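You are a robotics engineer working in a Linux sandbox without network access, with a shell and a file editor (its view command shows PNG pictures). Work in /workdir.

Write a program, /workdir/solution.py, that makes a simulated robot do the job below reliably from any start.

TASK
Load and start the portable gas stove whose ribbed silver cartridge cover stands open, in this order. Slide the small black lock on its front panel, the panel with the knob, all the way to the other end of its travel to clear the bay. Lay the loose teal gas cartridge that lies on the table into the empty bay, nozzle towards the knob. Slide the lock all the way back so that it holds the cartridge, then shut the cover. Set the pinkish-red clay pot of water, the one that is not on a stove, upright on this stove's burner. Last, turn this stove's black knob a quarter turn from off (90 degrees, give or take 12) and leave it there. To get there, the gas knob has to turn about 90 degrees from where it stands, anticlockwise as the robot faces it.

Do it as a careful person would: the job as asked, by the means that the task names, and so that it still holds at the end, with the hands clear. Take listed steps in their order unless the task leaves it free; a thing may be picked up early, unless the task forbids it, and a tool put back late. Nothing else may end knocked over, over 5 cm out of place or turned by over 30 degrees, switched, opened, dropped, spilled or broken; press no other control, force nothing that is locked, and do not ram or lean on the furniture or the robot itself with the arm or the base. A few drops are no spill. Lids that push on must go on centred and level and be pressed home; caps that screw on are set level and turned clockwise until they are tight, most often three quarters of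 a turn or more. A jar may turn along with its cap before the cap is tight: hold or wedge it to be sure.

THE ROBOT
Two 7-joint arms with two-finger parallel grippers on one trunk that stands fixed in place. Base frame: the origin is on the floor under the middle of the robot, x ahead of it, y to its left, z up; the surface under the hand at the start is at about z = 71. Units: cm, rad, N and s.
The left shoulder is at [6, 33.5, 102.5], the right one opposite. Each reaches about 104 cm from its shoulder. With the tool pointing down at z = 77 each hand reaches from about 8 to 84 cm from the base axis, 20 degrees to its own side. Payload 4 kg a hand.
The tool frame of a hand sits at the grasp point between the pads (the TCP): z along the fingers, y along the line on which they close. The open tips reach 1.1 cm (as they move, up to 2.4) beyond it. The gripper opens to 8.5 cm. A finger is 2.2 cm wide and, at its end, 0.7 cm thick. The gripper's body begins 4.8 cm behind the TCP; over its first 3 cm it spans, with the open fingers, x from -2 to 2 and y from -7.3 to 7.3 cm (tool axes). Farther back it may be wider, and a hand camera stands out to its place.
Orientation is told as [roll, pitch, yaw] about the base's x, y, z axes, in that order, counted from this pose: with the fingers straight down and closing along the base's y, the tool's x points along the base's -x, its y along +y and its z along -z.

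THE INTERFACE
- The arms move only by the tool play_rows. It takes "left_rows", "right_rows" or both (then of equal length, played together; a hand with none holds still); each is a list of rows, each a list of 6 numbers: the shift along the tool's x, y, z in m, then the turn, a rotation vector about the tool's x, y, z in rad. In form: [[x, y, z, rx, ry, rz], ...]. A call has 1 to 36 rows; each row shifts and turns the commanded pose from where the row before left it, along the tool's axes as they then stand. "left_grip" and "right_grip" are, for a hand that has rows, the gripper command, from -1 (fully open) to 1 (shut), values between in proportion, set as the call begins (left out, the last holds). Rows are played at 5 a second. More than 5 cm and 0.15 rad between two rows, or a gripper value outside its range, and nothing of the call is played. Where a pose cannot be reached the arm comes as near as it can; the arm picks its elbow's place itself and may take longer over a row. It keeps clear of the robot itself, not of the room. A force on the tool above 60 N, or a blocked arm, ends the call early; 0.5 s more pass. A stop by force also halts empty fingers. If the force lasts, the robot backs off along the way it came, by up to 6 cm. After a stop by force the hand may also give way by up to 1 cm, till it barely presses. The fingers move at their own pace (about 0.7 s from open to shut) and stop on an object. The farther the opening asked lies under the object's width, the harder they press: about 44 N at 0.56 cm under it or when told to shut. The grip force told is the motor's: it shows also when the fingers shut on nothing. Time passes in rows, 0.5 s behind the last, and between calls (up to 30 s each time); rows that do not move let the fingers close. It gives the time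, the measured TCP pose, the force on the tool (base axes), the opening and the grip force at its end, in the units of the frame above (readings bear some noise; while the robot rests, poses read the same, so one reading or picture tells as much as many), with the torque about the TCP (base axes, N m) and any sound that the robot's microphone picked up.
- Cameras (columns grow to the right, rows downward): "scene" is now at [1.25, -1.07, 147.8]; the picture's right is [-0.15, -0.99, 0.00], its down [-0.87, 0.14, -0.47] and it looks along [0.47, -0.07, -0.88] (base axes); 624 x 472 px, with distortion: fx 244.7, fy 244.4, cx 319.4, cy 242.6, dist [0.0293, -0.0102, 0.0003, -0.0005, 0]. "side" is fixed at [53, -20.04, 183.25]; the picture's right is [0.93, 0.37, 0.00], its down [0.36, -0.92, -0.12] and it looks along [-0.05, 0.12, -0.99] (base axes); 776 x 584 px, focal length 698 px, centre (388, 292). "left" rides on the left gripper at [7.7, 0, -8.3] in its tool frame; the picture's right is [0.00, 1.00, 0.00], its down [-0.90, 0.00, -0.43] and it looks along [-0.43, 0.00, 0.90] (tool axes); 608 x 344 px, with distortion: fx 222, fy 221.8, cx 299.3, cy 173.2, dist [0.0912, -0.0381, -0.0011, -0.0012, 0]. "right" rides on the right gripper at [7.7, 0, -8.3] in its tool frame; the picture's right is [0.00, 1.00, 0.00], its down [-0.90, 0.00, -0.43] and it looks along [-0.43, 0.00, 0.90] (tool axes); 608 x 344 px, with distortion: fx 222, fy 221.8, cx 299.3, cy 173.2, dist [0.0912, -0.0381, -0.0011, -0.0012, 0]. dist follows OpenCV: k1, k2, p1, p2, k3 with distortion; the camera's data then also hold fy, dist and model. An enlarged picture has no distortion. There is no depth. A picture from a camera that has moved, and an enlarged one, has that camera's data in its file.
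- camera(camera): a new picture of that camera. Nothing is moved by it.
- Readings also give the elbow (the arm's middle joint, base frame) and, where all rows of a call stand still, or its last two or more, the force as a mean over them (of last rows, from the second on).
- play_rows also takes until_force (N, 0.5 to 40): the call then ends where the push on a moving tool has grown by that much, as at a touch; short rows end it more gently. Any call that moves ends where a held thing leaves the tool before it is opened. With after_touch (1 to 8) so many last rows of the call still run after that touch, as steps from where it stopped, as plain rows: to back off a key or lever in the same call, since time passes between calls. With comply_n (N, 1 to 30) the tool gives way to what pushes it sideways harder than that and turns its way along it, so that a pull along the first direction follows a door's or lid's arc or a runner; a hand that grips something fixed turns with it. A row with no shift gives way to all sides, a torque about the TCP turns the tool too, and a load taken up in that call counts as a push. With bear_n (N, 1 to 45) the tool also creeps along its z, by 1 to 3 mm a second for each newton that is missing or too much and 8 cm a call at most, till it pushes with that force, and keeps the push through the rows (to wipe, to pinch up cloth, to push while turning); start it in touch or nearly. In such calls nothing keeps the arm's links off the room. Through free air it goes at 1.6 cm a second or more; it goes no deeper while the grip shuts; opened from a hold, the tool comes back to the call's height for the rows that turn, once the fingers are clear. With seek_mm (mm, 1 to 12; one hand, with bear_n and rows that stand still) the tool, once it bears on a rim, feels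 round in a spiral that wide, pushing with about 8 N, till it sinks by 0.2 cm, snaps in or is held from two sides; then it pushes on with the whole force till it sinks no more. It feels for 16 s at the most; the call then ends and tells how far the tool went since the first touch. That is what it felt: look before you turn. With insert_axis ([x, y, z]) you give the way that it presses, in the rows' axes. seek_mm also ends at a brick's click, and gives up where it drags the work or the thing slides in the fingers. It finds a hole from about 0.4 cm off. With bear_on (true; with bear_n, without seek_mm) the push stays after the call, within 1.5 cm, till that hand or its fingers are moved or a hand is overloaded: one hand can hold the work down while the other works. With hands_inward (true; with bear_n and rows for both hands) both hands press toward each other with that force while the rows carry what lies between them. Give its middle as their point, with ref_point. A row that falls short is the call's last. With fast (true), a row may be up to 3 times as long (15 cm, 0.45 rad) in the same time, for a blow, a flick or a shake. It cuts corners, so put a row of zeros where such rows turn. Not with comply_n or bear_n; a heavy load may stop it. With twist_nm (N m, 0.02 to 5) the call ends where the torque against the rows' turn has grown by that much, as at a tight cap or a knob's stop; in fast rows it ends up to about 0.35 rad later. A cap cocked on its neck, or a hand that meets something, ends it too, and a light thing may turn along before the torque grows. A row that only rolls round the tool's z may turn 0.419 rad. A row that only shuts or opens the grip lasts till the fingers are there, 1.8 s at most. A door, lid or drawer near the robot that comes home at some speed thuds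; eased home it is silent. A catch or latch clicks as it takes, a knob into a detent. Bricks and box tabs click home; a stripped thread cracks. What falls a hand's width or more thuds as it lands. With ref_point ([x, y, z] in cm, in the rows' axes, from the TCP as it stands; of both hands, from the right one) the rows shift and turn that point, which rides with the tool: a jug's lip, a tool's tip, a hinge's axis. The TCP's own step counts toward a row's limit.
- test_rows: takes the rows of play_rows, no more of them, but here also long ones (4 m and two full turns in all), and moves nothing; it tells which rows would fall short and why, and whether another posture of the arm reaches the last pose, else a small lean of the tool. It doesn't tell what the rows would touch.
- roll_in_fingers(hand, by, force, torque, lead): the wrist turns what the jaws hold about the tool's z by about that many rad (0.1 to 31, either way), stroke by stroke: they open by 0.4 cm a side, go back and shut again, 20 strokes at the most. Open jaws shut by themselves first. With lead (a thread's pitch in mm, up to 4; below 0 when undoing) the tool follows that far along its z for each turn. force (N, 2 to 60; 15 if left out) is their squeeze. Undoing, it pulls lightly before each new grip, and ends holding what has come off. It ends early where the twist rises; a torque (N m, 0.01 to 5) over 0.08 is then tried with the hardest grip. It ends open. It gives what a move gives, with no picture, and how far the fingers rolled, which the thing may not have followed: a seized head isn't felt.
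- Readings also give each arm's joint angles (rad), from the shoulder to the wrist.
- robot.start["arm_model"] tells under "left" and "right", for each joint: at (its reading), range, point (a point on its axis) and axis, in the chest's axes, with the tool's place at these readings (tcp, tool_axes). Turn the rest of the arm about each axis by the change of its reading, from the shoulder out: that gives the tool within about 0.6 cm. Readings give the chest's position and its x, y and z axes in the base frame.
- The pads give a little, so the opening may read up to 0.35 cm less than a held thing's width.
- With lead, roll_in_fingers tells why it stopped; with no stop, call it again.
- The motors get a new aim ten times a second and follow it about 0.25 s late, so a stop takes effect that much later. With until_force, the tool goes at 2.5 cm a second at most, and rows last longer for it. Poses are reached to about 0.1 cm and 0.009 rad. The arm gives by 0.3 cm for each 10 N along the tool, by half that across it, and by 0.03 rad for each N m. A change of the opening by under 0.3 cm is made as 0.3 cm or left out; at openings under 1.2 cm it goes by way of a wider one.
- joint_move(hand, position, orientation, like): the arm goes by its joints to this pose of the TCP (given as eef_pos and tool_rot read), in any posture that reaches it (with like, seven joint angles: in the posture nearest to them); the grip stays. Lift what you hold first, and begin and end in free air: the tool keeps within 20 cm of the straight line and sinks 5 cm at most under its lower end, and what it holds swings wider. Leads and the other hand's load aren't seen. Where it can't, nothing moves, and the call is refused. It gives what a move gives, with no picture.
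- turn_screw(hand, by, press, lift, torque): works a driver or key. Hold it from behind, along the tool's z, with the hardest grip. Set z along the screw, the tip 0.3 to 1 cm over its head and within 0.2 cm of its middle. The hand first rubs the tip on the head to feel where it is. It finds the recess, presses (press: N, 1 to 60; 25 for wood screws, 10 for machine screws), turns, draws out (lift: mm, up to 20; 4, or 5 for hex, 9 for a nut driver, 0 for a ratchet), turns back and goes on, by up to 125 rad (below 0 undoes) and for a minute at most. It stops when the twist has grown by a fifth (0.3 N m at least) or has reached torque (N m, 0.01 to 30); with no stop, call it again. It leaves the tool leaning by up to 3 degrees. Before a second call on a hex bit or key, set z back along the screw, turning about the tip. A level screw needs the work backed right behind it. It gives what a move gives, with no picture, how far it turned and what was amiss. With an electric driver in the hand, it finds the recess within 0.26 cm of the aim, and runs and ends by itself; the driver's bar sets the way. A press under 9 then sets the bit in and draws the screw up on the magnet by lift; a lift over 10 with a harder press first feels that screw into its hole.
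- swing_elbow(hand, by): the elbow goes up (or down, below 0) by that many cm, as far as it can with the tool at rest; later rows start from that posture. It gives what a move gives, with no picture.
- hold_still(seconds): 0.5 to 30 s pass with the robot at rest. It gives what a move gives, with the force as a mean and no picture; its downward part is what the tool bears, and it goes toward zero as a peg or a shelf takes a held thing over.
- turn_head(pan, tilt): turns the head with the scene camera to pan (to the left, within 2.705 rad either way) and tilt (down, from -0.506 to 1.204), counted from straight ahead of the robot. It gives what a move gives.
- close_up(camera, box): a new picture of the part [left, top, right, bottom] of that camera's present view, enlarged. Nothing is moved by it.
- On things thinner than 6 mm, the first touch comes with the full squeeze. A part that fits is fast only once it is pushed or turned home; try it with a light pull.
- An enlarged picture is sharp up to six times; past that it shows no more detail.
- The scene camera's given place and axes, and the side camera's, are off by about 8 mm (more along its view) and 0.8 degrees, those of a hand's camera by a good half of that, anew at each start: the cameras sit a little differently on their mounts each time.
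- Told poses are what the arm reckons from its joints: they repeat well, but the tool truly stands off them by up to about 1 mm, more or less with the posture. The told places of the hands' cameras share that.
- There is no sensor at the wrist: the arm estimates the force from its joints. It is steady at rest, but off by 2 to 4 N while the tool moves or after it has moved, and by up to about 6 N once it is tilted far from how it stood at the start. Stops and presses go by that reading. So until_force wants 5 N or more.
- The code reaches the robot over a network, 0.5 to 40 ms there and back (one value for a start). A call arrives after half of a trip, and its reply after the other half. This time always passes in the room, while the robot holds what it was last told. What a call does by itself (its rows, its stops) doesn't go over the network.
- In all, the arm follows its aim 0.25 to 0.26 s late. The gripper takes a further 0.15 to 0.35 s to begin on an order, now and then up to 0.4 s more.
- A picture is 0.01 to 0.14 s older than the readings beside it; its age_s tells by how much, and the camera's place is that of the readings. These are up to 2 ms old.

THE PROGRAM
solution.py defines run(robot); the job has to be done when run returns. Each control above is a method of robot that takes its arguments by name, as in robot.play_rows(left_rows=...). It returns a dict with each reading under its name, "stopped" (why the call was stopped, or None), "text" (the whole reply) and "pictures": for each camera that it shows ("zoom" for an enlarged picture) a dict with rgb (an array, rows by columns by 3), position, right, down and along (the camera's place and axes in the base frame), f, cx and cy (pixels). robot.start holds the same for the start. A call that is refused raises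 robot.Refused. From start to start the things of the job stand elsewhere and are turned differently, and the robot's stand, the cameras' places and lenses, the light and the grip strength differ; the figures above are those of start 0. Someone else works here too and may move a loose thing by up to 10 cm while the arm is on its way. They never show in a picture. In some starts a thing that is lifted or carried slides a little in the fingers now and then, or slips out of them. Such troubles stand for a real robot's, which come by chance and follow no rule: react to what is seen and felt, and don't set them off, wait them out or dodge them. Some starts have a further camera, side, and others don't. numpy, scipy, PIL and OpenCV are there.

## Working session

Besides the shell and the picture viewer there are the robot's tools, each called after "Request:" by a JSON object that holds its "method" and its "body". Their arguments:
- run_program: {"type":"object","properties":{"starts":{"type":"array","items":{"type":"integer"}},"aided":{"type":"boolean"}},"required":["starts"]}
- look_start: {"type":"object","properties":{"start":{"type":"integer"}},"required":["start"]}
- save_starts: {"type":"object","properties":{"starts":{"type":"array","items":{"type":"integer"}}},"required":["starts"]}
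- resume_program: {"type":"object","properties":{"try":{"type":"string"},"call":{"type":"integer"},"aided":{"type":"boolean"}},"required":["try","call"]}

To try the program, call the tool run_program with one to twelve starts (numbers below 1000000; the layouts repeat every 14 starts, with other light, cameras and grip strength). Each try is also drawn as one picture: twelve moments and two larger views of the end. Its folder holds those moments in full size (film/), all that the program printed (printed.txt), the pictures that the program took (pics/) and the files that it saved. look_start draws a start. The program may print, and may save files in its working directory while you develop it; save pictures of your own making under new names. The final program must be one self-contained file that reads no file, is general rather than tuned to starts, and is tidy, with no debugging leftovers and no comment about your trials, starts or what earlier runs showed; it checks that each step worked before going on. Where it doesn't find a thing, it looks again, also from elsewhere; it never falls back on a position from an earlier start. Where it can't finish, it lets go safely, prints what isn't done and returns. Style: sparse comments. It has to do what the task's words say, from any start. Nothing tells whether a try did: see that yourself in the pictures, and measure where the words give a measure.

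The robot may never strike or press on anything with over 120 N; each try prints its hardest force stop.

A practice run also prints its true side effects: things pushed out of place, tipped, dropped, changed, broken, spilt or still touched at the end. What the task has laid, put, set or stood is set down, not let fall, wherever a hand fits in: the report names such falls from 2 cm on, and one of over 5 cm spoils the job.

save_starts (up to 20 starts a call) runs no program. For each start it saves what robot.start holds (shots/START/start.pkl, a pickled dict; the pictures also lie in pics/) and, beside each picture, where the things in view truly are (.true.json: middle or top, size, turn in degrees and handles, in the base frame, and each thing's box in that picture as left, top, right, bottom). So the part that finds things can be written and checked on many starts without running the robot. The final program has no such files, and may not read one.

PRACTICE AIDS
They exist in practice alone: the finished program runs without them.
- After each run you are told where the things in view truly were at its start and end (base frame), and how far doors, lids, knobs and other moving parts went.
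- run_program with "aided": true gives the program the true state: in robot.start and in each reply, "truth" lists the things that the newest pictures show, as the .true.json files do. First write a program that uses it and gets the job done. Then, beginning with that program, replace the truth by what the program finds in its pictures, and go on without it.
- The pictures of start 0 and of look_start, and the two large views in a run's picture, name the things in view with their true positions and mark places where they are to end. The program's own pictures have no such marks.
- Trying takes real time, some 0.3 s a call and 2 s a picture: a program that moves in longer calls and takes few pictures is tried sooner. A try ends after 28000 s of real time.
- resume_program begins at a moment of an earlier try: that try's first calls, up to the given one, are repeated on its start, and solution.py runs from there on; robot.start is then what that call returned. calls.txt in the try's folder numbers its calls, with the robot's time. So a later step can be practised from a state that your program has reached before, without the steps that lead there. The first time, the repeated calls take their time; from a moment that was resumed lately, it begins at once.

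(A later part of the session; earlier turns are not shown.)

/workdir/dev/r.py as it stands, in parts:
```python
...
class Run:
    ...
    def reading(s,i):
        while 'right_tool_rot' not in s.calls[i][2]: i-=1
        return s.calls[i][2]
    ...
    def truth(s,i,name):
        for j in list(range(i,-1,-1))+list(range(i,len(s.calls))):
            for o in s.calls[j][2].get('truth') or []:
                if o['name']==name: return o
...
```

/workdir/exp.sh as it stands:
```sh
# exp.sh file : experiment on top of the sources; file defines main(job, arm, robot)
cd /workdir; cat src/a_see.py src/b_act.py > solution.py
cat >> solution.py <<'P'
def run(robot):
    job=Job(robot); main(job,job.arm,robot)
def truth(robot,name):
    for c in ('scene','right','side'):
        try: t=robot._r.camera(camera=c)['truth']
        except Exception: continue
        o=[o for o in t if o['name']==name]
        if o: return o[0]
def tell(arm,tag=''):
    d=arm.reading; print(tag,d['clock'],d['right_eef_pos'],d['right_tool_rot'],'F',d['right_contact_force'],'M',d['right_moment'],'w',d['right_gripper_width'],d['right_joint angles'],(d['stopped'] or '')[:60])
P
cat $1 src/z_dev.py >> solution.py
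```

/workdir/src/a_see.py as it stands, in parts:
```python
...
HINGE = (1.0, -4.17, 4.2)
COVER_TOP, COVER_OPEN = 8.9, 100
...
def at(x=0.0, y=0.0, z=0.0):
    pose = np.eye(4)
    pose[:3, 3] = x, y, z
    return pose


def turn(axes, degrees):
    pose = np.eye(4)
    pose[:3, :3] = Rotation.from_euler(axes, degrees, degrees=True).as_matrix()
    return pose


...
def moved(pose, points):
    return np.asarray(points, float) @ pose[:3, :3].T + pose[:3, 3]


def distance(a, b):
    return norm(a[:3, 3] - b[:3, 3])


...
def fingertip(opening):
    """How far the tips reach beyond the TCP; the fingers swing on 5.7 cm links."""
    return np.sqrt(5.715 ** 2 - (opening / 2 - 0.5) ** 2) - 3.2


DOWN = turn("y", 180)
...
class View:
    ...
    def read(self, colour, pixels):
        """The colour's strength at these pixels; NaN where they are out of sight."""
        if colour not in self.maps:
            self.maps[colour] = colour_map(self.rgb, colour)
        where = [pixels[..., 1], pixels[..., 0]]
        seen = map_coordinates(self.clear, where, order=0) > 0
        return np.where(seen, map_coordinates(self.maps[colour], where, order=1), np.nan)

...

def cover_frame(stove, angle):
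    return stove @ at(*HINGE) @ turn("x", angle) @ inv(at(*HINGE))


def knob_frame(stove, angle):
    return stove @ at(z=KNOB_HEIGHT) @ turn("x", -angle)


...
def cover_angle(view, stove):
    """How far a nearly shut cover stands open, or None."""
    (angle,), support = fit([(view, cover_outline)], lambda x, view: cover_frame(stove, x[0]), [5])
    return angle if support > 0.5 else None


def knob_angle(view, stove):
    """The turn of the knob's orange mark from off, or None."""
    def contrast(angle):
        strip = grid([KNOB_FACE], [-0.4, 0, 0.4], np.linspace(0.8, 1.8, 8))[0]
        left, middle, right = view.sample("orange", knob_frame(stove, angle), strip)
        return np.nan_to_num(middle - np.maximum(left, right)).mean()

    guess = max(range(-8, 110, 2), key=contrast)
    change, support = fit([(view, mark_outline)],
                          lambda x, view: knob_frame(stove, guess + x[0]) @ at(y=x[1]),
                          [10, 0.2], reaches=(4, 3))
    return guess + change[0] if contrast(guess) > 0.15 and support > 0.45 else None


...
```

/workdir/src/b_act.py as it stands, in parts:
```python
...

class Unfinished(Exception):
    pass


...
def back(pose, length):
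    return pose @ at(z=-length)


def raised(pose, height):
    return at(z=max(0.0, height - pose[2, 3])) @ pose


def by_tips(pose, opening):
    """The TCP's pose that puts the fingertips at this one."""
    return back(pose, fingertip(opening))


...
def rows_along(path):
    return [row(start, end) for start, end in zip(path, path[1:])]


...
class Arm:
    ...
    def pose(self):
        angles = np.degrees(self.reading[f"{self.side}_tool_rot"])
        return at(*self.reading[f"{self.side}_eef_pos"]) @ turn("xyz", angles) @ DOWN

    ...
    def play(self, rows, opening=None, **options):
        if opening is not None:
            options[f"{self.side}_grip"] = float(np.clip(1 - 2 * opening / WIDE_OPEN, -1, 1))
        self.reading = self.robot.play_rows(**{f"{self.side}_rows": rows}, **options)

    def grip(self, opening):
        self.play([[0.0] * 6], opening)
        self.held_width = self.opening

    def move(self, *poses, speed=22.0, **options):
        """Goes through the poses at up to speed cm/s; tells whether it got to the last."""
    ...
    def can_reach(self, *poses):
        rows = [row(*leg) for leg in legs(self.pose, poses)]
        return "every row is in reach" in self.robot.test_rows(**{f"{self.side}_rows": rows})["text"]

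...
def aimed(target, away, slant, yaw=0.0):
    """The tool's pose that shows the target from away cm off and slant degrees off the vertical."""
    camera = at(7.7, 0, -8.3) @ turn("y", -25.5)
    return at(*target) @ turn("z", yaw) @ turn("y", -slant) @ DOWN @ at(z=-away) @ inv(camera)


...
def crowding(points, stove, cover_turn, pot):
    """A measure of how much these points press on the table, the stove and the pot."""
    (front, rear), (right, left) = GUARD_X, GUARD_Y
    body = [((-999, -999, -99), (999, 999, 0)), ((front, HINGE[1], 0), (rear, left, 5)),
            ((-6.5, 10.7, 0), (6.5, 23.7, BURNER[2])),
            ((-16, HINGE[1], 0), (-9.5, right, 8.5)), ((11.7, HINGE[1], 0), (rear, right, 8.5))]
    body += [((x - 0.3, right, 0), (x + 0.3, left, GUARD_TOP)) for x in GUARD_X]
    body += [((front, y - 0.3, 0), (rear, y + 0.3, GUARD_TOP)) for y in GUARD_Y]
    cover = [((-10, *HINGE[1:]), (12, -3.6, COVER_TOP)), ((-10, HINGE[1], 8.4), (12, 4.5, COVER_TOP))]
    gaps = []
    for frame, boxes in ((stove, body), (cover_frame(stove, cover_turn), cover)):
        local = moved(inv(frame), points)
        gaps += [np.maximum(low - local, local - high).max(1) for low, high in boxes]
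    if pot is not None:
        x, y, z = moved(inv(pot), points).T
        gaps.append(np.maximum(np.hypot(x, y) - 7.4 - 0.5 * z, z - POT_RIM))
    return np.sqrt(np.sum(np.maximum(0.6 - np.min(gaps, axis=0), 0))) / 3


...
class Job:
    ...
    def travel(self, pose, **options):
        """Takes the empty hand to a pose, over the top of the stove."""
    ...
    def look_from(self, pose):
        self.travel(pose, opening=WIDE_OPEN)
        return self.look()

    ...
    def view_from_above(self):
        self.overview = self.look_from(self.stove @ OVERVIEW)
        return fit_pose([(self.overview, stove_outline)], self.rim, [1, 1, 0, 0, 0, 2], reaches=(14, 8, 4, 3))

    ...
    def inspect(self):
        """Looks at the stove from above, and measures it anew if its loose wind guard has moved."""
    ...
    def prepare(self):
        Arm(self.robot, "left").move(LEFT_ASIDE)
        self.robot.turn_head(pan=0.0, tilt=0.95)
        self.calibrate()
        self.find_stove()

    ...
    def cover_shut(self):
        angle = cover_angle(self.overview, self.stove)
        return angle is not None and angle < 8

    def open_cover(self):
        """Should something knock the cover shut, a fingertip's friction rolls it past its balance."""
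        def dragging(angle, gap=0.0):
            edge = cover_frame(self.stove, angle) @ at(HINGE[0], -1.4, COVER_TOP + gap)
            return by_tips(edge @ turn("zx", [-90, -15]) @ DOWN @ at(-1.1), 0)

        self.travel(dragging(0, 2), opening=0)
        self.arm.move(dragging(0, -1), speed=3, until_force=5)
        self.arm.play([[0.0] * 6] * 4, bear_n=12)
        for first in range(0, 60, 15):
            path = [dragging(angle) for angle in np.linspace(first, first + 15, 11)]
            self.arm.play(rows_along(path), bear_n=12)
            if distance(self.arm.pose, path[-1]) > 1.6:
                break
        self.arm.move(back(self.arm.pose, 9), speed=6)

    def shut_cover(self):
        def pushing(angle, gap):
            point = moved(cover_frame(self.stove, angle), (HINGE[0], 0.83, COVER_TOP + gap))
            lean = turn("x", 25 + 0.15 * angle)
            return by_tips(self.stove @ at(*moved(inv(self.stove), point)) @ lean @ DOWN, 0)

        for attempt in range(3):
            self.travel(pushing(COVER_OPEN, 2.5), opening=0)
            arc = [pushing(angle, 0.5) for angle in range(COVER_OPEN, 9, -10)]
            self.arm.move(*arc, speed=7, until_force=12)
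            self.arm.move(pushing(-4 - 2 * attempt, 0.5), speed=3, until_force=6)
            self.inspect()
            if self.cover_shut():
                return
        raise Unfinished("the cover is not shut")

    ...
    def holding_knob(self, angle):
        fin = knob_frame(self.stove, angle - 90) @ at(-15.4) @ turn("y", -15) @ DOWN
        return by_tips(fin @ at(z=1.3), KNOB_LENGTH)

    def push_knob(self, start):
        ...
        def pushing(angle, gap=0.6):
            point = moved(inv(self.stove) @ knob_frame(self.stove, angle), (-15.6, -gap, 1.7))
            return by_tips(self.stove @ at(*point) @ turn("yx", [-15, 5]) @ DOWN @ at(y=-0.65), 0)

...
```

Request:
{"method": "resume_program", "body": {"try": "020_start7", "call": 34, "aided": true}}

```text
start 7: the program ran to its end; ended at 156 s after 75 calls; force stops 0; side effects: stove cover is still touched; picture: runs/035_start7/film.png
truly, at the start (base frame, cm): cartridge lock middle [43.9, 6.1, 78.2], slid to 4.2 (shut 0.0, open 4.2); gas cartridge middle [52.8, -17.0, 74.2], turned -90.0 degrees; first stove cartridge bay top [51.1, 4.2, 72.9], turned -86.0 degrees; cartridge cover middle [51.8, -4.2, 77.3], turned to 100.0 degrees (shut 0.0, open 100.0); clay pot middle [91.0, -22.9, 74.5], turned -132.0 degrees; first stove burner top [48.7, 21.2, 80.9], turned -86.0 degrees; gas knob middle [36.0, 2.9, 76.1], turned to 0.0 degrees (shut 0.0, open 100.0); wind guard middle [48.7, 21.2, 80.9], turned -86.0 degrees; gas stove middle [49.0, 16.4, 76.0], turned -86.0 degrees; folded hand towel middle [46.1, 43.1, 72.2], its own corners [[36.7, 48.3, 71.3], [36.6, 47.5, 71.9], [35.7, 46.6, 72.4], [37.3, 48.3, 73.0]], 27% lying open
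truly, at the end (base frame, cm): cartridge lock middle [43.5, 10.3, 78.2], slid to 0.0 (shut 0.0, open 4.2); gas cartridge middle [52.8, -17.0, 74.2], turned -90.0 degrees; cartridge cover middle [51.1, 2.8, 78.9], turned to -0.0 degrees (shut 0.0, open 100.0); clay pot middle [91.0, -22.9, 74.5], turned -132.0 degrees; first stove burner top [48.7, 21.2, 80.9], turned -86.0 degrees; gas knob middle [35.9, 3.0, 76.1], turned to 0.0 degrees (shut 0.0, open 100.0); gas stove middle [49.0, 16.4, 76.0], turned -86.0 degrees; wind guard middle [48.7, 21.3, 80.9], turned -86.0 degrees; wooden pestle middle [48.1, 67.2, 85.1], turned -100.0 degrees; folded hand towel middle [46.1, 43.1, 72.2], its own corners [[36.7, 48.3, 71.3], [36.6, 47.5, 71.9], [35.7, 46.6, 72.4], [37.3, 48.3, 73.0]], 27% lying open; wooden mortar middle [46.7, 70.4, 79.4], turned -50.0 degrees
truly, parts that move: cartridge lock slides from 0 (shut) to 42 (open) mm: 42 at the start, -0 to 42 on the way, 0 at the end; cartridge cover turns from 0 (shut) to 100 (open) degrees: 100 at the start, -0 to 100 on the way, -0 at the end; gas knob turns from 0 (shut) to 100 (open) degrees: 0 at the start, 0 to 0 on the way, 0 at the end
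edge [-0.02 -0.02  0.  ] [[-6.6, -1.4, 15.6], [-5.3, -1.9, 14.2], [4.9, 2.2, 14.3], [6.8, 1.8, 15.0]]
flat [-0.02 -0.01  0.03] [[-5.0, -2.2, 14.5], [-6.6, -1.7, 15.3], [4.6, 2.6, 13.6], [7.6, 1.2, 15.5]]
outer [ 0.03 -0.02  0.14] [[-6.2, -4.1, 13.9], [-7.8, -2.8, 16.6], [1.3, -1.1, 15.5], [6.0, -0.4, 15.2]]
pad [-0.06 -0.05  0.04] [[-6.4, 0.9, 15.3], [-3.9, 4.4, 14.4], [1.3, 2.8, 6.8], [7.3, -2.2, 13.3]]
```

```bash
cd /workdir && grep -E "== shut_cover" runs/035*/log.txt; grep -E "^(6[0-9]|7[0-9]) " runs/035*/calls.txt | tr '\n' ';'; cat > /tmp/e.py <<'P'
from PIL import Image
def main(job,arm,robot):
    job.prepare()
    if not job.cover_shut(): job.shut_cover()
    S=job.stove
    def tip(x,y,z): return by_tips(S@at(x,y,z)@DOWN,0)
    def where(): return (inv(S)@arm.pose@at(z=fingertip(0)))[:3,3].round(2)
    ims=[]
    for T in (S@aimed((-9,1,8.5),17,50),S@at(11,0,7)@turn('z',-100)@aimed((0,0,0),19,-45),S@at(-9,0,7)@turn('z',90)@aimed((0,0,0),20,55)@turn('z',0)):
        if arm.can_reach(raised(T,job.table+23),T): ims.append(job.look_from(T).rgb)
        else: print('no reach')
    Image.fromarray(np.vstack(ims)).save('views.png')
    for x,y in ((-11.7,1),(13.5,1)):
        job.travel(tip(x,y,11),opening=0)
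        arm.move(tip(x,y,7),speed=3,until_force=5); w=where(); print('top',w)
        arm.move(tip(x,y,w[2]+0.1),speed=3)
        arm.move(tip(x-1.5*np.sign(x),y,w[2]+0.1),speed=1,until_force=6); print('edge',where(),arm.reading['stopped'] is not None)
        arm.move(tip(x,y,w[2]+0.2),tip(x,y,12),speed=3)
P
sh exp.sh /tmp/e.py
```

```text
 78.3 #32 == shut_cover None
60 66.8 s play_rows;61 73.0 s play_rows;62 74.8 s play_rows;63 76.5 s play_rows;64 76.6 s test_rows;65 78.3 s play_rows;66 78.4 s camera;67 78.5 s test_rows;68 83.2 s play_rows;69 84.8 s play_rows;70 86.8 s play_rows;71 88.5 s play_rows;72 90.7 s play_rows;73 92.8 s play_rows;74 95.0 s play_rows;75 97.1 s play_rows;76 98.2 s play_rows;77 99.8 s play_rows;78 99.8 s test_rows;79 104.5 s play_rows;
```

Request:
{"method": "resume_program", "body": {"try": "020_start7", "call": 34, "aided": true}}

```text
start 7: the program ran to its end; ended at 144 s after 67 calls; force stops 0; side effects: none; picture: runs/036_start7/film.png
truly, at the start (base frame, cm): cartridge lock middle [43.9, 6.1, 78.2], slid to 4.2 (shut 0.0, open 4.2); gas cartridge middle [52.8, -17.0, 74.2], turned -90.0 degrees; first stove cartridge bay top [51.1, 4.2, 72.9], turned -86.0 degrees; cartridge cover middle [51.8, -4.2, 77.3], turned to 100.0 degrees (shut 0.0, open 100.0); clay pot middle [91.0, -22.9, 74.5], turned -132.0 degrees; first stove burner top [48.7, 21.2, 80.9], turned -86.0 degrees; gas knob middle [36.0, 2.9, 76.1], turned to 0.0 degrees (shut 0.0, open 100.0); wind guard middle [48.7, 21.2, 80.9], turned -86.0 degrees; gas stove middle [49.0, 16.4, 76.0], turned -86.0 degrees; folded hand towel middle [46.1, 43.1, 72.2], its own corners [[36.7, 48.3, 71.3], [36.6, 47.5, 71.9], [35.7, 46.6, 72.4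], [37.3, 48.3, 73.0]], 27% lying open
truly, at the end (base frame, cm): cartridge lock middle [43.5, 10.2, 78.2], slid to 0.0 (shut 0.0, open 4.2); gas cartridge middle [52.8, -17.0, 74.2], turned -90.0 degrees; cartridge cover middle [51.2, 2.7, 78.9], turned to -0.0 degrees (shut 0.0, open 100.0); clay pot middle [91.0, -22.9, 74.5], turned -132.0 degrees; first stove burner top [48.7, 21.2, 80.9], turned -86.0 degrees; gas knob middle [36.0, 2.9, 76.1], turned to 0.0 degrees (shut 0.0, open 100.0); wind guard middle [48.7, 21.2, 80.9], turned -86.0 degrees; gas stove middle [49.0, 16.4, 76.0], turned -86.0 degrees; wooden pestle middle [48.1, 67.2, 85.1], turned -100.0 degrees; folded hand towel middle [46.1, 43.1, 72.2], its own corners [[36.7, 48.3, 71.3], [36.6, 47.5, 71.9], [35.7, 46.6, 72.4], [37.3, 48.3, 73.0]], 27% lying open; wooden mortar middle [46.7, 70.4, 79.4], turned -50.0 degrees
truly, parts that move: cartridge lock slides from 0 (shut) to 42 (open) mm: 42 at the start, -0 to 42 on the way, 0 at the end; cartridge cover turns from 0 (shut) to 100 (open) degrees: 100 at the start, -0 to 100 on the way, -0 at the end; gas knob turns from 0 (shut) to 100 (open) degrees: 0 at the start, 0 to 0 on the way, 0 at the end
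top [-11.67   0.95   8.77]
edge [-10.18   1.     8.89] False
top [13.54  1.01  8.78]
edge [12.06  1.02  8.88] False
```

```bash
cd /workdir && python -c "
from PIL import Image
im=Image.open('runs/036_start7/views.png'); im.resize((int(im.width*1.6),int(im.height*1.6)),Image.BICUBIC).save('/tmp/a.png')"
```

```text
(no output)
```

View /tmp/a.png

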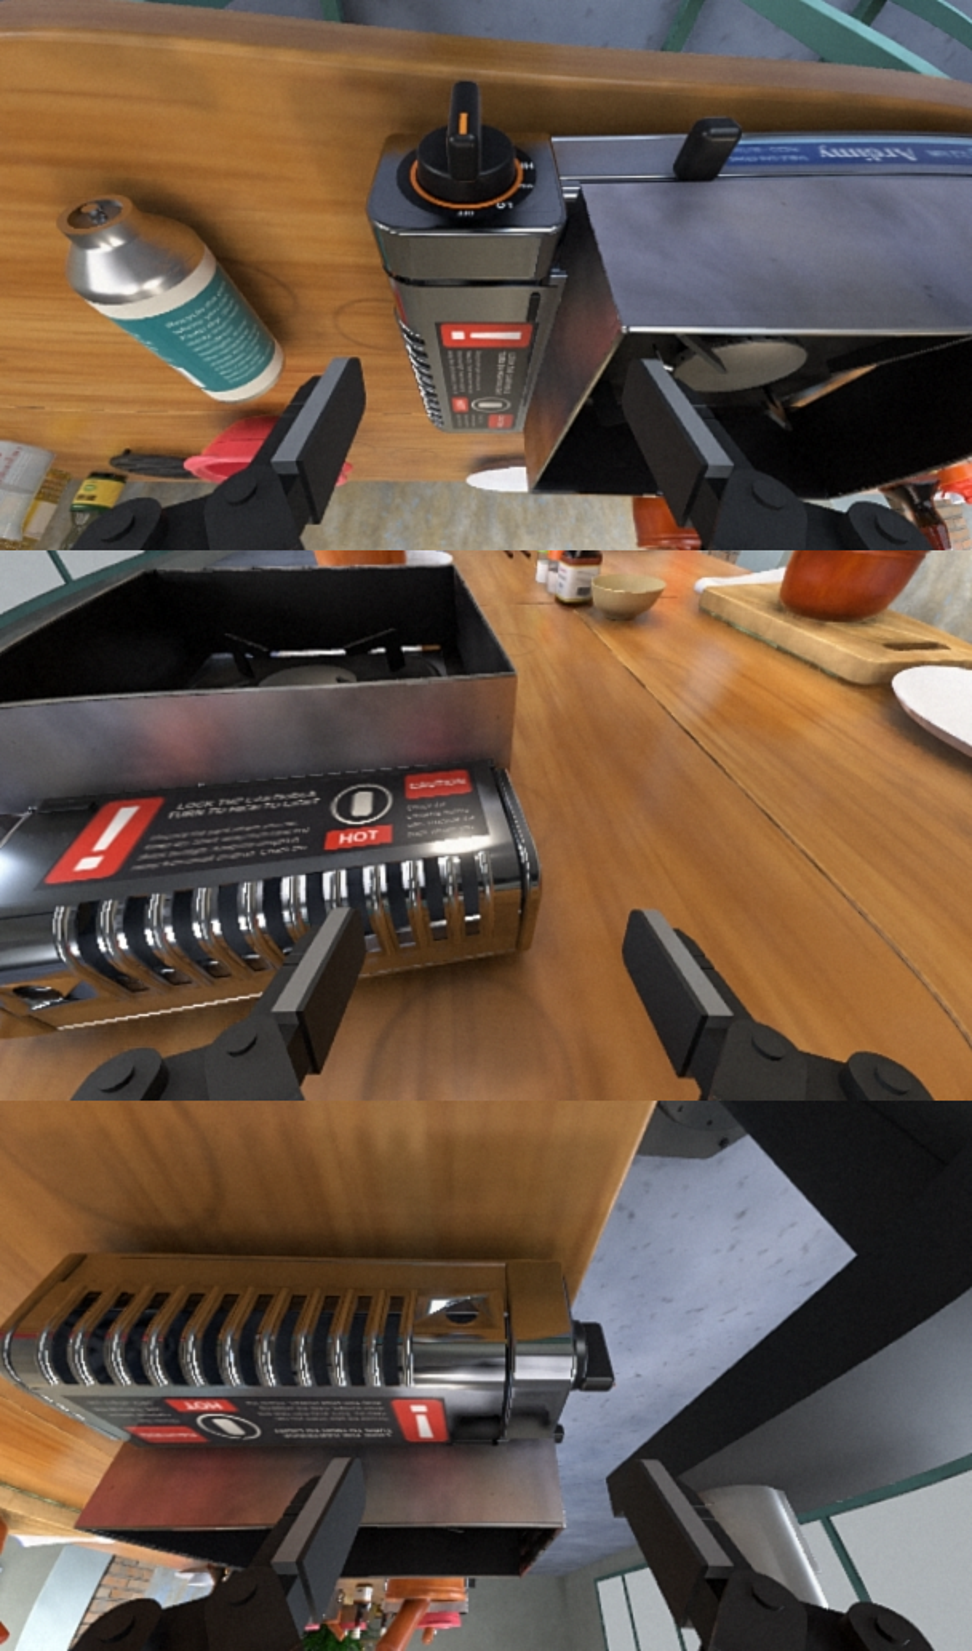

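```bash
cd /workdir && cat > /tmp/e.py <<'P'
def main(job,arm,robot):
    job.prepare()
    if not job.cover_shut(): job.shut_cover()
    S=job.stove
    def probe(F,ori,off,o=0,depth=1.0):
        P=lambda g: by_tips(F@at(z=g)@ori@DOWN@at(*off),o)
        arm.move(P(0.8),speed=6,until_force=8); arm.move(P(-depth),speed=1.5,until_force=6)
        r=(inv(F)@arm.pose@at(z=fingertip(o))@inv(at(*off)))[:3,3]; arm.move(P(1.0),speed=6); return r.round(2).tolist()
    ori=turn('y',-40)
    F=lambda x,phi: S@at(x,-2.2,6.85)@turn('x',phi)@at(z=2.0)
    job.travel(by_tips(F(0,35)@at(z=3)@ori@DOWN,0),opening=0)
    print('ribs',[probe(F(x,35),ori,(-1.1,0,0))[2] for x in np.arange(0,2.2,0.3)])
    print('plain',[probe(F(x,35),ori,(-1.1,0,0))[2] for x in (-8.5,)])
    arm.move(at(z=5)@arm.pose)
    ori=turn('zx',[-90,-12]); job.travel(by_tips(S@at(1,0,12)@ori@DOWN,0))
    print('profile',[(y,probe(S@at(1,y,8.85),ori,(-1.1,0,0))[2]) for y in (0,-1,-1.5,-1.8,-2.1,-2.4,-2.7,-3.0)])
    arm.move(at(z=5)@arm.pose)
    ori=turn('zx',[-90,10]); job.travel(by_tips(S@at(-8,2,12)@ori@DOWN,0))
    print('tab',[(x,probe(S@at(x,4.3,9.3),ori,(-1.1,0,0))) for x in (-8.3,-4)])
    arm.move(at(z=5)@arm.pose)
P
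sh exp.sh /tmp/e.py; tail -3 runs/036*/calls.txt
```

```text
99 137.6 s play_rows
100 140.8 s play_rows
101 143.9 s play_rows
```

Request:
{"method": "resume_program", "body": {"try": "035_start7", "call": 65, "aided": true}}

```text
start 7: the program ran to its end; ended at 211 s after 94 calls; force stops 0; side effects: none; picture: runs/037_start7/film.png
truly, at the start (base frame, cm): cartridge lock middle [43.9, 6.1, 78.2], slid to 4.2 (shut 0.0, open 4.2); gas cartridge middle [52.8, -17.0, 74.2], turned -90.0 degrees; first stove cartridge bay top [51.1, 4.2, 72.9], turned -86.0 degrees; cartridge cover middle [51.8, -4.2, 77.3], turned to 100.0 degrees (shut 0.0, open 100.0); clay pot middle [91.0, -22.9, 74.5], turned -132.0 degrees; first stove burner top [48.7, 21.2, 80.9], turned -86.0 degrees; gas knob middle [36.0, 2.9, 76.1], turned to 0.0 degrees (shut 0.0, open 100.0); wind guard middle [48.7, 21.2, 80.9], turned -86.0 degrees; gas stove middle [49.0, 16.4, 76.0], turned -86.0 degrees; folded hand towel middle [46.1, 43.1, 72.2], its own corners [[36.7, 48.3, 71.3], [36.6, 47.5, 71.9], [35.7, 46.6, 72.4], [37.3, 48.3, 73.0]], 27% lying open
truly, at the end (base frame, cm): cartridge lock middle [43.5, 10.3, 78.2], slid to 0.0 (shut 0.0, open 4.2); gas cartridge middle [52.8, -17.0, 74.2], turned -90.0 degrees; cartridge cover middle [51.2, 2.7, 78.9], turned to -0.0 degrees (shut 0.0, open 100.0); clay pot middle [91.0, -22.9, 74.5], turned -132.0 degrees; first stove burner top [48.7, 21.2, 80.9], turned -86.0 degrees; gas knob middle [36.0, 2.9, 76.1], turned to 0.0 degrees (shut 0.0, open 100.0); wind guard middle [48.7, 21.2, 80.9], turned -86.0 degrees; gas stove middle [49.0, 16.4, 76.0], turned -86.0 degrees; wooden pestle middle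 [48.1, 67.2, 85.1], turned -100.0 degrees; folded hand towel middle [46.1, 43.1, 72.2], its own corners [[36.7, 48.3, 71.3], [36.6, 47.5, 71.9], [35.7, 46.6, 72.4], [37.3, 48.3, 73.0]], 27% lying open; wooden mortar middle [46.7, 70.4, 79.4], turned -50.0 degrees
truly, parts that move: cartridge lock slides from 0 (shut) to 42 (open) mm: 42 at the start, -0 to 42 on the way, 0 at the end; cartridge cover turns from 0 (shut) to 100 (open) degrees: 100 at the start, -0 to 100 on the way, -0 at the end; gas knob turns from 0 (shut) to 100 (open) degrees: 0 at the start, 0 to 0 on the way, 0 at the end
ribs [0.02, 0.01, -0.01, 0.02, 0.02, 0.01, -0.01, 0.01]
plain [-0.03]
profile [(0, 0.01), (-1, -0.01), (-1.5, -0.0), (-1.8, -0.0), (-2.1, -0.01), (-2.4, -0.01), (-2.7, -0.04), (-3.0, -0.22)]
tab [(-8.3, [0.02, 0.0, -0.05]), (-4, [-0.05, 0.05, -0.09])]
```

```bash
cd /workdir && cat > /tmp/e.py <<'P'
def main(job,arm,robot):
    job.prepare()
    for y0,f,step in ((-2.0,25,1),(-2.35,25,1),(-1.6,25,1),(-2.0,18,1),(-2.0,32,1.5)):
        if not job.cover_shut(): job.shut_cover()
        def dragging(angle, gap=0.0):
            edge = cover_frame(job.stove, angle) @ at(HINGE[0], y0, COVER_TOP + gap)
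            return by_tips(edge @ turn("zx", [-90,-18]) @ DOWN @ at(-1.1), 0)
        job.travel(dragging(0,2),opening=0)
        arm.move(dragging(0,-1),speed=3,until_force=5); print(y0,f,(inv(job.stove)@arm.pose@at(1.1,0,fingertip(0)))[:3,3].round(2))
        arm.play([[0.]*6]*5,bear_n=f)
        for a0,a1,st in ((0,6,step),(6,12,step),(12,18,step),(18,36,2),(36,54,2)):
            path=[dragging(a) for a in np.arange(a0,a1+.1,st)]
            arm.play(rows_along(path),bear_n=f); c=truth(robot,'cartridge cover')['now']; d=(inv(dragging(a1))@arm.pose)[:3,3]
            print('  ',arm.reading['right_contact_force'],d.round(2),c,(inv(cover_frame(job.stove,c))@arm.pose@at(1.1,0,fingertip(0)))[1:3,3].round(2))
            if d[2]>0.8: break
        arm.move(back(arm.pose,9),speed=6)
        job.view_from_above(); print('   later',truth(robot,'cartridge cover')['now'])
P
sh exp.sh /tmp/e.py
```

```text
(no output)
```

Request:
{"method": "resume_program", "body": {"try": "035_start7", "call": 65, "aided": true}}

```text
start 7: the program ran to its end; ended at 222 s after 110 calls; force stops 2, the hardest at 60 N; side effects: none; picture: runs/038_start7/film.png
truly, at the start (base frame, cm): cartridge lock middle [43.9, 6.1, 78.2], slid to 4.2 (shut 0.0, open 4.2); gas cartridge middle [52.8, -17.0, 74.2], turned -90.0 degrees; first stove cartridge bay top [51.1, 4.2, 72.9], turned -86.0 degrees; cartridge cover middle [51.8, -4.2, 77.3], turned to 100.0 degrees (shut 0.0, open 100.0); clay pot middle [91.0, -22.9, 74.5], turned -132.0 degrees; first stove burner top [48.7, 21.2, 80.9], turned -86.0 degrees; gas knob middle [36.0, 2.9, 76.1], turned to 0.0 degrees (shut 0.0, open 100.0); wind guard middle [48.7, 21.2, 80.9], turned -86.0 degrees; gas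 stove middle [49.0, 16.4, 76.0], turned -86.0 degrees; folded hand towel middle [46.1, 43.1, 72.2], its own corners [[36.7, 48.3, 71.3], [36.6, 47.5, 71.9], [35.7, 46.6, 72.4], [37.3, 48.3, 73.0]], 27% lying open
truly, at the end (base frame, cm): cartridge lock middle [43.6, 10.3, 78.2], slid to 0.0 (shut 0.0, open 4.2); gas cartridge middle [52.8, -17.0, 74.2], turned -90.0 degrees; cartridge cover middle [51.2, 2.8, 78.9], turned to -0.0 degrees (shut 0.0, open 100.0); clay pot middle [91.0, -22.9, 74.5], turned -132.0 degrees; first stove burner top [48.7, 21.2, 80.9], turned -85.0 degrees; gas knob middle [36.0, 3.0, 76.1], turned to 0.0 degrees (shut 0.0, open 100.0); wind guard middle [48.7, 21.2, 80.9], turned -85.0 degrees; gas stove middle [49.0, 16.4, 76.0], turned -85.0 degrees; wooden pestle middle [48.1, 67.2, 85.1], turned -100.0 degrees; folded hand towel middle [46.1, 43.1, 72.2], its own corners [[36.7, 48.3, 71.3], [36.6, 47.5, 71.9], [35.7, 46.6, 72.4], [37.3, 48.3, 73.0]], 27% lying open; wooden mortar middle [46.7, 70.4, 79.4], turned -50.0 degrees
truly, parts that move: cartridge lock slides from 0 (shut) to 42 (open) mm: 42 at the start, 0 to 42 on the way, 0 at the end; cartridge cover turns from 0 (shut) to 100 (open) degrees: 100 at the start, -0 to 100 on the way, -0 at the end; gas knob turns from 0 (shut) to 100 (open) degrees: 0 at the start, 0 to 0 on the way, 0 at the end
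-2.0 25 [ 0.93 -2.04  8.84]
   [-5.4, 8.2, 23.1] [ 0.46 -0.06  0.22] -0.0 [-2.05  8.81]
   [-4.0, 9.2, 21.3] [0.49 0.07 0.39] 0.3 [-2.48  8.83]
   [0.9, -3.5, 0.0] [-0.78 -0.01  2.52] -0.0 [-4.36  6.81]
   later -0.0
-2.35 25 [ 1.06 -2.34  8.84]
   [-4.0, 5.8, 22.9] [0.51 0.03 0.19] -0.0 [-2.32  8.79]
   [-3.1, 8.8, 21.9] [0.65 0.12 0.27] 1.4 [-2.56  8.83]
   [1.0, 1.5, 0.4] [0.39 0.24 0.9 ] -0.0 [-3.64  8.27]
   later -0.0
-1.6 25 [ 1.04 -1.64  8.84]
   [-4.4, 8.2, 20.8] [0.45 0.04 0.26] -0.0 [-1.66  8.81]
   [-2.4, 9.4, 22.2] [0.48 0.14 0.52] -0.0 [-2.15  8.79]
   [-2.0, 7.7, 23.3] [0.31 0.19 0.61] 2.8 [-2.56  8.82]
   [-1.2, -0.3, -0.4] [1.75 0.12 1.32] -0.0 [-3.41  8.38]
   later -0.0
-2.0 18 [ 1.05 -2.08  8.83]
   [-1.9, 5.2, 13.3] [0.31 0.03 0.24] -0.0 [-2.19  8.82]
   [-2.4, 6.3, 16.6] [0.42 0.11 0.41] 0.0 [-2.6   8.82]
   [0.4, -5.1, 4.5] [-0.77  0.14  2.26] -0.0 [-4.33  7.08]
   later -0.0
-2.0 32 [ 0.94 -2.02  8.84]
   [-5.3, 9.2, 27.9] [ 0.46 -0.04  0.24] -0.0 [-2.02  8.79]
   [-2.6, 10.1, 29.2] [0.61 0.12 0.42] -0.0 [-2.37  8.8 ]
   [-0.1, -0.8, 1.6] [-0.79  0.02  2.6 ] -0.0 [-4.33  6.74]
   later -0.0
```

```bash
cd /workdir && cat > /tmp/e.py <<'P'
def main(job,arm,robot):
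    job.prepare()
    for y0,tilt,sink in ((2.0,0,0.08),(2.0,10,0.12),(2.0,20,0.15),(0,20,0.15),(-1.5,35,0.2)):
        if not job.cover_shut(): job.shut_cover()
        S=job.stove
        def P(x,z,angle=0):
            return by_tips(cover_frame(S,angle)@at(x,y0,z)@turn('y',tilt)@DOWN@at(1.1),0)
        def where(c=0): return (inv(cover_frame(S,c))@arm.pose@at(-1.1,0,fingertip(0)))[:3,3].round(2)
        job.travel(P(-10.9,10.5),opening=0)
        arm.move(P(-10.9,8),speed=2,until_force=5); w=where(); print(y0,tilt,'top',w)
        arm.move(P(-10.9,w[2]-sink),speed=1); print('  ',arm.reading['right_contact_force'])
        arm.move(P(-9.2,w[2]-sink),speed=0.6,until_force=7); w=where(); print('   edge',w,arm.reading['right_contact_force'],arm.reading['stopped'] is not None)
        if arm.reading['stopped']:
            ax=(inv(arm.pose)@S)[:3,0].tolist()
            arm.play([[0.]*6]*4,bear_n=8,insert_axis=ax); print('   press',where(),arm.reading['right_contact_force'])
            for a0,a1,st in ((0,4,.5),(4,12,1),(12,30,2),(30,54,2)):
                if where()[0]>w[0]+.5: break
                arm.play(rows_along([P(w[0],w[2],a) for a in np.arange(a0,a1+.1,st)]),bear_n=8,insert_axis=ax); c=truth(robot,'cartridge cover')['now']
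                print('  ',a1,arm.reading['right_contact_force'],c,where(c))
        arm.move(arm.pose@at(1,0,0),back(arm.pose@at(1,0,0),6),speed=6)
        job.view_from_above(); print('   later',truth(robot,'cartridge cover')['now'])
P
sh exp.sh /tmp/e.py
```

```text
(no output)
```

Request:
{"method": "resume_program", "body": {"try": "035_start7", "call": 65, "aided": true}}

```text
start 7: the program ran to its end; ended at 267 s after 146 calls; force stops 0; side effects: none; picture: runs/039_start7/film.png
truly, at the start (base frame, cm): cartridge lock middle [43.9, 6.1, 78.2], slid to 4.2 (shut 0.0, open 4.2); gas cartridge middle [52.8, -17.0, 74.2], turned -90.0 degrees; first stove cartridge bay top [51.1, 4.2, 72.9], turned -86.0 degrees; cartridge cover middle [51.8, -4.2, 77.3], turned to 100.0 degrees (shut 0.0, open 100.0); clay pot middle [91.0, -22.9, 74.5], turned -132.0 degrees; first stove burner top [48.7, 21.2, 80.9], turned -86.0 degrees; gas knob middle [36.0, 2.9, 76.1], turned to 0.0 degrees (shut 0.0, open 100.0); wind guard middle [48.7, 21.2, 80.9], turned -86.0 degrees; gas stove middle [49.0, 16.4, 76.0], turned -86.0 degrees; folded hand towel middle [46.1, 43.1, 72.2], its own corners [[36.7, 48.3, 71.3], [36.6, 47.5, 71.9], [35.7, 46.6, 72.4], [37.3, 48.3, 73.0]], 27% lying open
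truly, at the end (base frame, cm): cartridge lock middle [43.9, 10.1, 78.2], slid to 0.0 (shut 0.0, open 4.2); gas cartridge middle [52.8, -17.0, 74.2], turned -90.0 degrees; cartridge cover middle [51.6, 2.7, 78.9], turned to -0.0 degrees (shut 0.0, open 100.0); clay pot middle [91.0, -22.9, 74.5], turned -132.0 degrees; first stove burner top [48.9, 21.1, 80.9], turned -85.0 degrees; gas knob middle [36.4, 2.7, 76.1], turned to -0.0 degrees (shut 0.0, open 100.0); wind guard middle [49.3, 21.7, 80.9], turned -84.0 degrees; gas stove middle [49.3, 16.3, 76.0], turned -85.0 degrees; wooden pestle middle [48.1, 67.2, 85.1], turned -100.0 degrees; folded hand towel middle [46.1, 43.1, 72.2], its own corners [[36.7, 48.3, 71.3], [36.6, 47.5, 71.9], [35.7, 46.6, 72.4], [37.3, 48.3, 73.0]], 27% lying open; wooden mortar middle [46.7, 70.4, 79.4], turned -50.0 degrees
truly, parts that move: cartridge lock slides from 0 (shut) to 42 (open) mm: 42 at the start, 0 to 42 on the way, 0 at the end; cartridge cover turns from 0 (shut) to 100 (open) degrees: 100 at the start, -0 to 100 on the way, -0 at the end; gas knob turns from 0 (shut) to 100 (open) degrees: 0 at the start, 0 to 0 on the way, -0 at the end
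2.0 0 top [-10.89   1.97   8.74]
   [0.6, -0.4, 3.0]
   edge [-9.64  2.08  8.74] [-1.8, 0.1, 2.8] True
   press [-9.64  2.09  8.74] [-7.8, -1.7, 5.8]
   4 [-8.0, 2.1, -0.3] 1.8 [-9.65  1.99  8.66]
   12 [-5.6, 0.6, 0.7] 8.9 [-9.55  1.87  8.72]
   30 [-7.4, -0.4, 0.6] 25.8 [-9.29  1.7   8.85]
   54 [-6.1, -2.7, 1.6] 50.1 [-9.26  1.57  8.85]
   later 50.2
2.0 10 top [-10.83   2.04   8.78]
   [-1.3, -2.1, 2.8]
   edge [-10.3    2.06   8.72] [-1.3, 0.2, 1.9] True
   press [-9.72  1.93  8.68] [-2.4, -0.2, 2.4]
   later -0.0
2.0 20 top [-10.81   1.98   8.92]
   [-1.2, -0.2, 2.3]
   edge [-9.76  1.98  8.72] [-2.5, -0.4, 1.6] True
   press [-9.77  1.98  8.72] [-7.5, -3.6, 3.4]
   4 [-3.0, 1.1, -2.2] -0.0 [-9.07  1.75  9.05]
   later -0.0
0 20 top [-1.093e+01 -1.000e-02  8.730e+00]
   [-0.8, 0.9, 1.4]
   edge [-10.16   0.08   8.72] [-2.1, 1.0, 2.7] True
   press [-9.77  0.06  8.67] [-3.8, -0.4, 3.1]
   4 [-7.6, 0.9, -0.2] 0.7 [-9.77 -0.09  8.69]
   12 [-6.8, 0.0, 0.0] 8.2 [-9.75 -0.2   8.75]
   30 [-8.8, -0.6, 3.4] 25.4 [-9.76 -0.37  8.8 ]
   54 [-9.2, -2.2, 0.9] 49.4 [-9.75 -0.56  8.83]
   later 50.3
-1.5 35 top [-10.92  -1.55   8.76]
   [-3.5, -2.0, 4.2]
   edge [-9.84 -1.41  8.68] [-3.4, -0.2, 2.1] True
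   press [-9.84 -1.4   8.68] [-7.7, 0.3, 4.4]
   4 [-8.5, 2.0, 2.7] 0.1 [-9.82 -1.5   8.72]
   12 [-8.5, 2.0, 4.4] 5.4 [-9.76 -1.81  8.81]
   30 [-2.8, -0.4, -0.1] -0.0 [-8.59 -4.09  9.19]
   later -0.0
```

```bash
cd /workdir && cat > /tmp/e.py <<'P'
def main(job,arm,robot):
    job.prepare()
    for y0,co,f in ((1.5,0,6),(1.5,0.5,6),(1.5,0,5),(0.5,0.3,6),(1.5,0,7),(1.5,0.5,5)):
        if not job.cover_shut(): job.shut_cover()
        S=job.stove
        def P(angle,gap=0):
            p=moved(inv(S)@cover_frame(S,angle),(-11.3,y0,COVER_TOP-0.15+gap))
            return by_tips(S@at(*p)@turn('x',co*angle)@DOWN,0)
        def where(c=0): return (inv(cover_frame(S,c))@arm.pose@at(-1.1,0,fingertip(0)))[:3,3].round(2)
        job.travel(P(0,1.5),opening=0)
        arm.move(P(0,-0.6),speed=2,until_force=5)
        arm.play([[0.]*6]*3,bear_n=4); print(y0,co,f,'top',where(),arm.reading['right_contact_force'])
        arm.play([[0.]*6]*8,bear_n=f,insert_axis=[-1,0,0]); w=where(); print('   press',w,arm.reading['right_contact_force'])
        for a0,a1,st in ((0,4,.5),(4,12,1),(12,40,2),(40,80,2.5)):
            if where()[0]>w[0]+.8: break
            arm.play(rows_along([P(a) for a in np.arange(a0,a1+.1,st)]),bear_n=f,insert_axis=[-1,0,0]); c=truth(robot,'cartridge cover')['now']
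            print('  ',a1,arm.reading['right_contact_force'],c,where(c))
        arm.move(arm.pose@at(1,0,0),back(arm.pose@at(1,0,0),6),speed=6)
        job.inspect(); print('   later',truth(robot,'cartridge cover')['now'],truth(robot,'gas stove')['centre'])
P
sh exp.sh /tmp/e.py
```

```text
(no output)
```

Request:
{"method": "resume_program", "body": {"try": "035_start7", "call": 65, "aided": true}}

```text
start 7: the program ran to its end; ended at 338 s after 194 calls; force stops 0; side effects: none; picture: runs/040_start7/film.png
truly, at the start (base frame, cm): cartridge lock middle [43.9, 6.1, 78.2], slid to 4.2 (shut 0.0, open 4.2); gas cartridge middle [52.8, -17.0, 74.2], turned -90.0 degrees; first stove cartridge bay top [51.1, 4.2, 72.9], turned -86.0 degrees; cartridge cover middle [51.8, -4.2, 77.3], turned to 100.0 degrees (shut 0.0, open 100.0); clay pot middle [91.0, -22.9, 74.5], turned -132.0 degrees; first stove burner top [48.7, 21.2, 80.9], turned -86.0 degrees; gas knob middle [36.0, 2.9, 76.1], turned to 0.0 degrees (shut 0.0, open 100.0); wind guard middle [48.7, 21.2, 80.9], turned -86.0 degrees; gas stove middle [49.0, 16.4, 76.0], turned -86.0 degrees; folded hand towel middle [46.1, 43.1, 72.2], its own corners [[36.7, 48.3, 71.3], [36.6, 47.5, 71.9], [35.7, 46.6, 72.4], [37.3, 48.3, 73.0]], 27% lying open
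truly, at the end (base frame, cm): cartridge lock middle [43.8, 10.2, 78.2], slid to 0.0 (shut 0.0, open 4.2); gas cartridge middle [52.8, -17.0, 74.2], turned -90.0 degrees; first stove cartridge bay top [51.4, 4.2, 72.9], turned -85.0 degrees; cartridge cover middle [52.1, -4.2, 77.3], turned to 100.0 degrees (shut 0.0, open 100.0); clay pot middle [91.0, -22.9, 74.5], turned -132.0 degrees; first stove burner top [48.8, 21.2, 80.9], turned -85.0 degrees; gas knob middle [36.2, 2.8, 76.1], turned to -0.0 degrees (shut 0.0, open 100.0); wind guard middle [48.8, 21.2, 80.9], turned -85.0 degrees; gas stove middle [49.2, 16.4, 76.0], turned -85.0 degrees; wooden pestle middle [48.1, 67.2, 85.1], turned -100.0 degrees; folded hand towel middle [46.1, 43.1, 72.2], its own corners [[36.7, 48.3, 71.3], [36.6, 47.5, 71.9], [35.7, 46.6, 72.4], [37.3, 48.3, 73.0]], 27% lying open; wooden mortar middle [46.7, 70.4, 79.4], turned -50.0 degrees
truly, parts that move: cartridge lock slides from 0 (shut) to 42 (open) mm: 42 at the start, 0 to 42 on the way, 0 at the end; cartridge cover turns from 0 (shut) to 100 (open) degrees: 100 at the start, -0 to 100 on the way, 100 at the end; gas knob turns from 0 (shut) to 100 (open) degrees: 0 at the start, 0 to 0 on the way, -0 at the end
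1.5 0 6 top [-10.23   1.48   8.76] [-0.5, -1.7, 5.4]
   press [-9.67  1.56  8.73] [-5.1, -0.4, 4.0]
   4 [-5.6, 0.6, -1.0] 1.4 [-9.66  1.45  8.7 ]
   12 [-5.9, 0.1, -0.9] 9.6 [-9.65  1.36  8.67]
   40 [-4.4, 0.7, -0.5] 36.3 [-9.66  1.17  8.8 ]
   80 [-6.3, -0.7, 0.6] 75.2 [-9.68  0.83  9.11]
   later 100.0 [49.0, 16.4, 76.0]
1.5 0.5 6 top [-10.15   1.58   8.76] [-0.1, -1.1, 5.3]
   press [-9.64  1.62  8.74] [-4.9, -0.4, 6.4]
   4 [-6.6, 1.4, 0.2] 1.6 [-9.63  1.53  8.72]
   12 [-4.7, -0.1, 1.6] 9.8 [-9.67  1.42  8.66]
   40 [-4.7, -2.4, -0.2] 38.1 [-9.65  1.2   8.63]
   80 [-4.4, -2.2, 0.0] 78.3 [-9.63  1.08  8.78]
   later 100.0 [49.1, 16.4, 76.0]
1.5 0 5 top [-10.17   1.5    8.74] [-0.2, -0.7, 3.9]
   press [-9.65  1.52  8.74] [-2.7, -0.4, 4.7]
   4 [-4.6, 0.5, 0.9] 1.6 [-9.6   1.35  8.72]
   12 [-4.9, -1.3, 0.5] 9.2 [-9.58  1.24  8.74]
   40 [-5.4, -0.2, 0.3] 35.4 [-9.62  1.03  8.92]
   80 [-5.0, -1.8, 0.1] 75.0 [-9.59  0.76  9.18]
   later 100.0 [49.1, 16.4, 76.0]
0.5 0.3 6 top [-10.2    0.47   8.75] [-1.7, -1.1, 3.7]
   press [-9.71  0.49  8.73] [-2.3, -1.3, 3.4]
   4 [-6.1, -0.2, -0.8] 1.7 [-9.61  0.37  8.67]
   12 [-6.1, -0.4, -0.7] 9.5 [-9.58  0.25  8.68]
   40 [-6.4, -1.3, -0.6] 37.2 [-9.59  0.08  8.78]
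   80 [-4.3, -0.7, 0.4] 77.5 [-9.5   0.01  9.04]
   later 100.0 [49.1, 16.4, 76.0]
1.5 0 7 top [-10.16   1.52   8.74] [-1.6, -2.3, 5.9]
   press [-9.8   1.64  8.75] [-5.1, -1.4, 6.0]
   4 [-6.5, 1.3, -1.5] 0.7 [-9.52  1.47  8.7 ]
   12 [-6.8, 0.5, -1.5] 8.4 [-9.51  1.35  8.63]
   40 [-7.1, 0.2, 0.7] 34.9 [-9.47  1.03  8.76]
   80 [-6.2, -0.1, 0.9] 73.6 [-9.34  0.63  9.17]
   later 100.0 [49.2, 16.4, 76.0]
1.5 0.5 5 top [-10.21   1.57   8.73] [-0.7, -0.4, 4.1]
   press [-9.78  1.59  8.76] [-3.5, -0.5, 4.4]
   4 [-3.6, 0.8, -0.3] 0.8 [-9.38  1.27  8.81]
   12 [-5.4, 1.1, 0.0] 8.1 [-9.38  1.24  8.85]
   40 [-4.0, -1.6, 0.3] 35.9 [-9.37  1.05  8.97]
   80 [-4.7, -1.4, -1.3] 75.9 [-9.35  0.95  9.1 ]
   later 100.0 [49.2, 16.4, 76.0]
```

```bash
cd /workdir && python - <<'P'
s=open('src/b_act.py').read()
i=s.index('    def open_cover(self):'); j=s.index('    def shut_cover(self):')
s=s[:i]+'''    def open_cover(self):
        """Should something knock the cover shut, a fingertip pressed on its front edge lifts it."""
        def lifting(angle, gap=0.0):
            point = moved(cover_frame(angle), (-11.3, 1.5, COVER_TOP + gap))
            return by_tips(self.stove @ at(*point) @ turn("x", angle / 2) @ DOWN, 0)

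        self.travel(lifting(0, 1.3), opening=0)
        self.arm.move(lifting(0, -0.8), speed=2, until_force=5)
        self.arm.play([STILL] * 3, bear_n=4)
        for angles in (np.zeros(9), np.linspace(0, 6, 11), np.linspace(6, 80, 37)):
            path = [lifting(angle) for angle in angles]
            self.arm.play(rows_along(path), bear_n=6, insert_axis=[-1, 0, 0])
            if distance(self.arm.pose, path[-1]) > 1.6:
                break
        self.arm.move(self.arm.pose @ at(1), self.arm.pose @ at(1, 0, -6), speed=6)

'''+s[j:]
def rep(a,b,n=1):
    global s
    assert s.count(a)==n,(s.count(a),a)
    s=s.replace(a,b)
rep("[[0.0] * 6]","[STILL]",2)
rep("class Unfinished(Exception):","STILL = [0.0] * 6\n\n\nclass Unfinished(Exception):")
rep("(cover_frame(stove, cover_turn), cover)","(stove @ cover_frame(cover_turn), cover)")
rep('''            point = moved(cover_frame(self.stove, angle), (HINGE[0], 0.83, COVER_TOP + gap))
            lean = turn("x", 25 + 0.15 * angle)
            return by_tips(self.stove @ at(*moved(inv(self.stove), point)) @ lean @ DOWN, 0)
''','''            point = moved(cover_frame(angle), (HINGE[0], 0.83, COVER_TOP + gap))
            return by_tips(self.stove @ at(*point) @ turn("x", 25 + 0.15 * angle) @ DOWN, 0)
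''')
rep("fin = knob_frame(self.stove, angle - 90) @","fin = self.stove @ knob_frame(angle - 90) @")
rep("moved(inv(self.stove) @ knob_frame(self.stove, angle), ","moved(knob_frame(angle), ")
open('src/b_act.py','w').write(s)
s=open('src/a_see.py').read()
rep('''def cover_frame(stove, angle):
    return stove @ at(*HINGE)''','''def cover_frame(angle):
    return at(*HINGE)''')
rep('''def knob_frame(stove, angle):
    return stove @ at(z''','''def knob_frame(angle):
    return at(z''')
rep("cover_frame(stove, x[0])","stove @ cover_frame(x[0])")
rep("knob_frame(stove, angle), strip","stove @ knob_frame(angle), strip")
rep("knob_frame(stove, guess + x[0])","stove @ knob_frame(guess + x[0])")
open('src/a_see.py','w').write(s)
P
grep -n "cover_frame\|knob_frame" src/*.py | cut -c1-150
(echo "SCEN=[(None,0,0,0,0,0,1),(2,0.5,13.5,0,0,15,1),(4,0,11,0,12,20,0)]"; cat dev/scen.py) > /tmp/e.py; sh exp.sh /tmp/e.py
```

```text
src/a_see.py:397:def cover_frame(angle):
src/a_see.py:401:def knob_frame(angle):
src/a_see.py:418:    (angle,), support = fit([(view, cover_outline)], lambda x, view: stove @ cover_frame(x[0]), [5])
src/a_see.py:426:        left, middle, right = view.sample("orange", stove @ knob_frame(angle), strip)
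src/a_see.py:431:                          lambda x, view: stove @ knob_frame(guess + x[0]) @ at(y=x[1]),
src/b_act.py:189:    for frame, boxes in ((stove, body), (stove @ cover_frame(cover_turn), cover)):
src/b_act.py:555:            point = moved(cover_frame(angle), (-11.3, 1.5, COVER_TOP + gap))
src/b_act.py:570:            point = moved(cover_frame(angle), (HINGE[0], 0.83, COVER_TOP + gap))
src/b_act.py:708:        fin = self.stove @ knob_frame(angle - 90) @ at(-15.4) @ turn("y", -15) @ DOWN
src/b_act.py:714:            point = moved(knob_frame(angle), (-15.6, -gap, 1.7))
```

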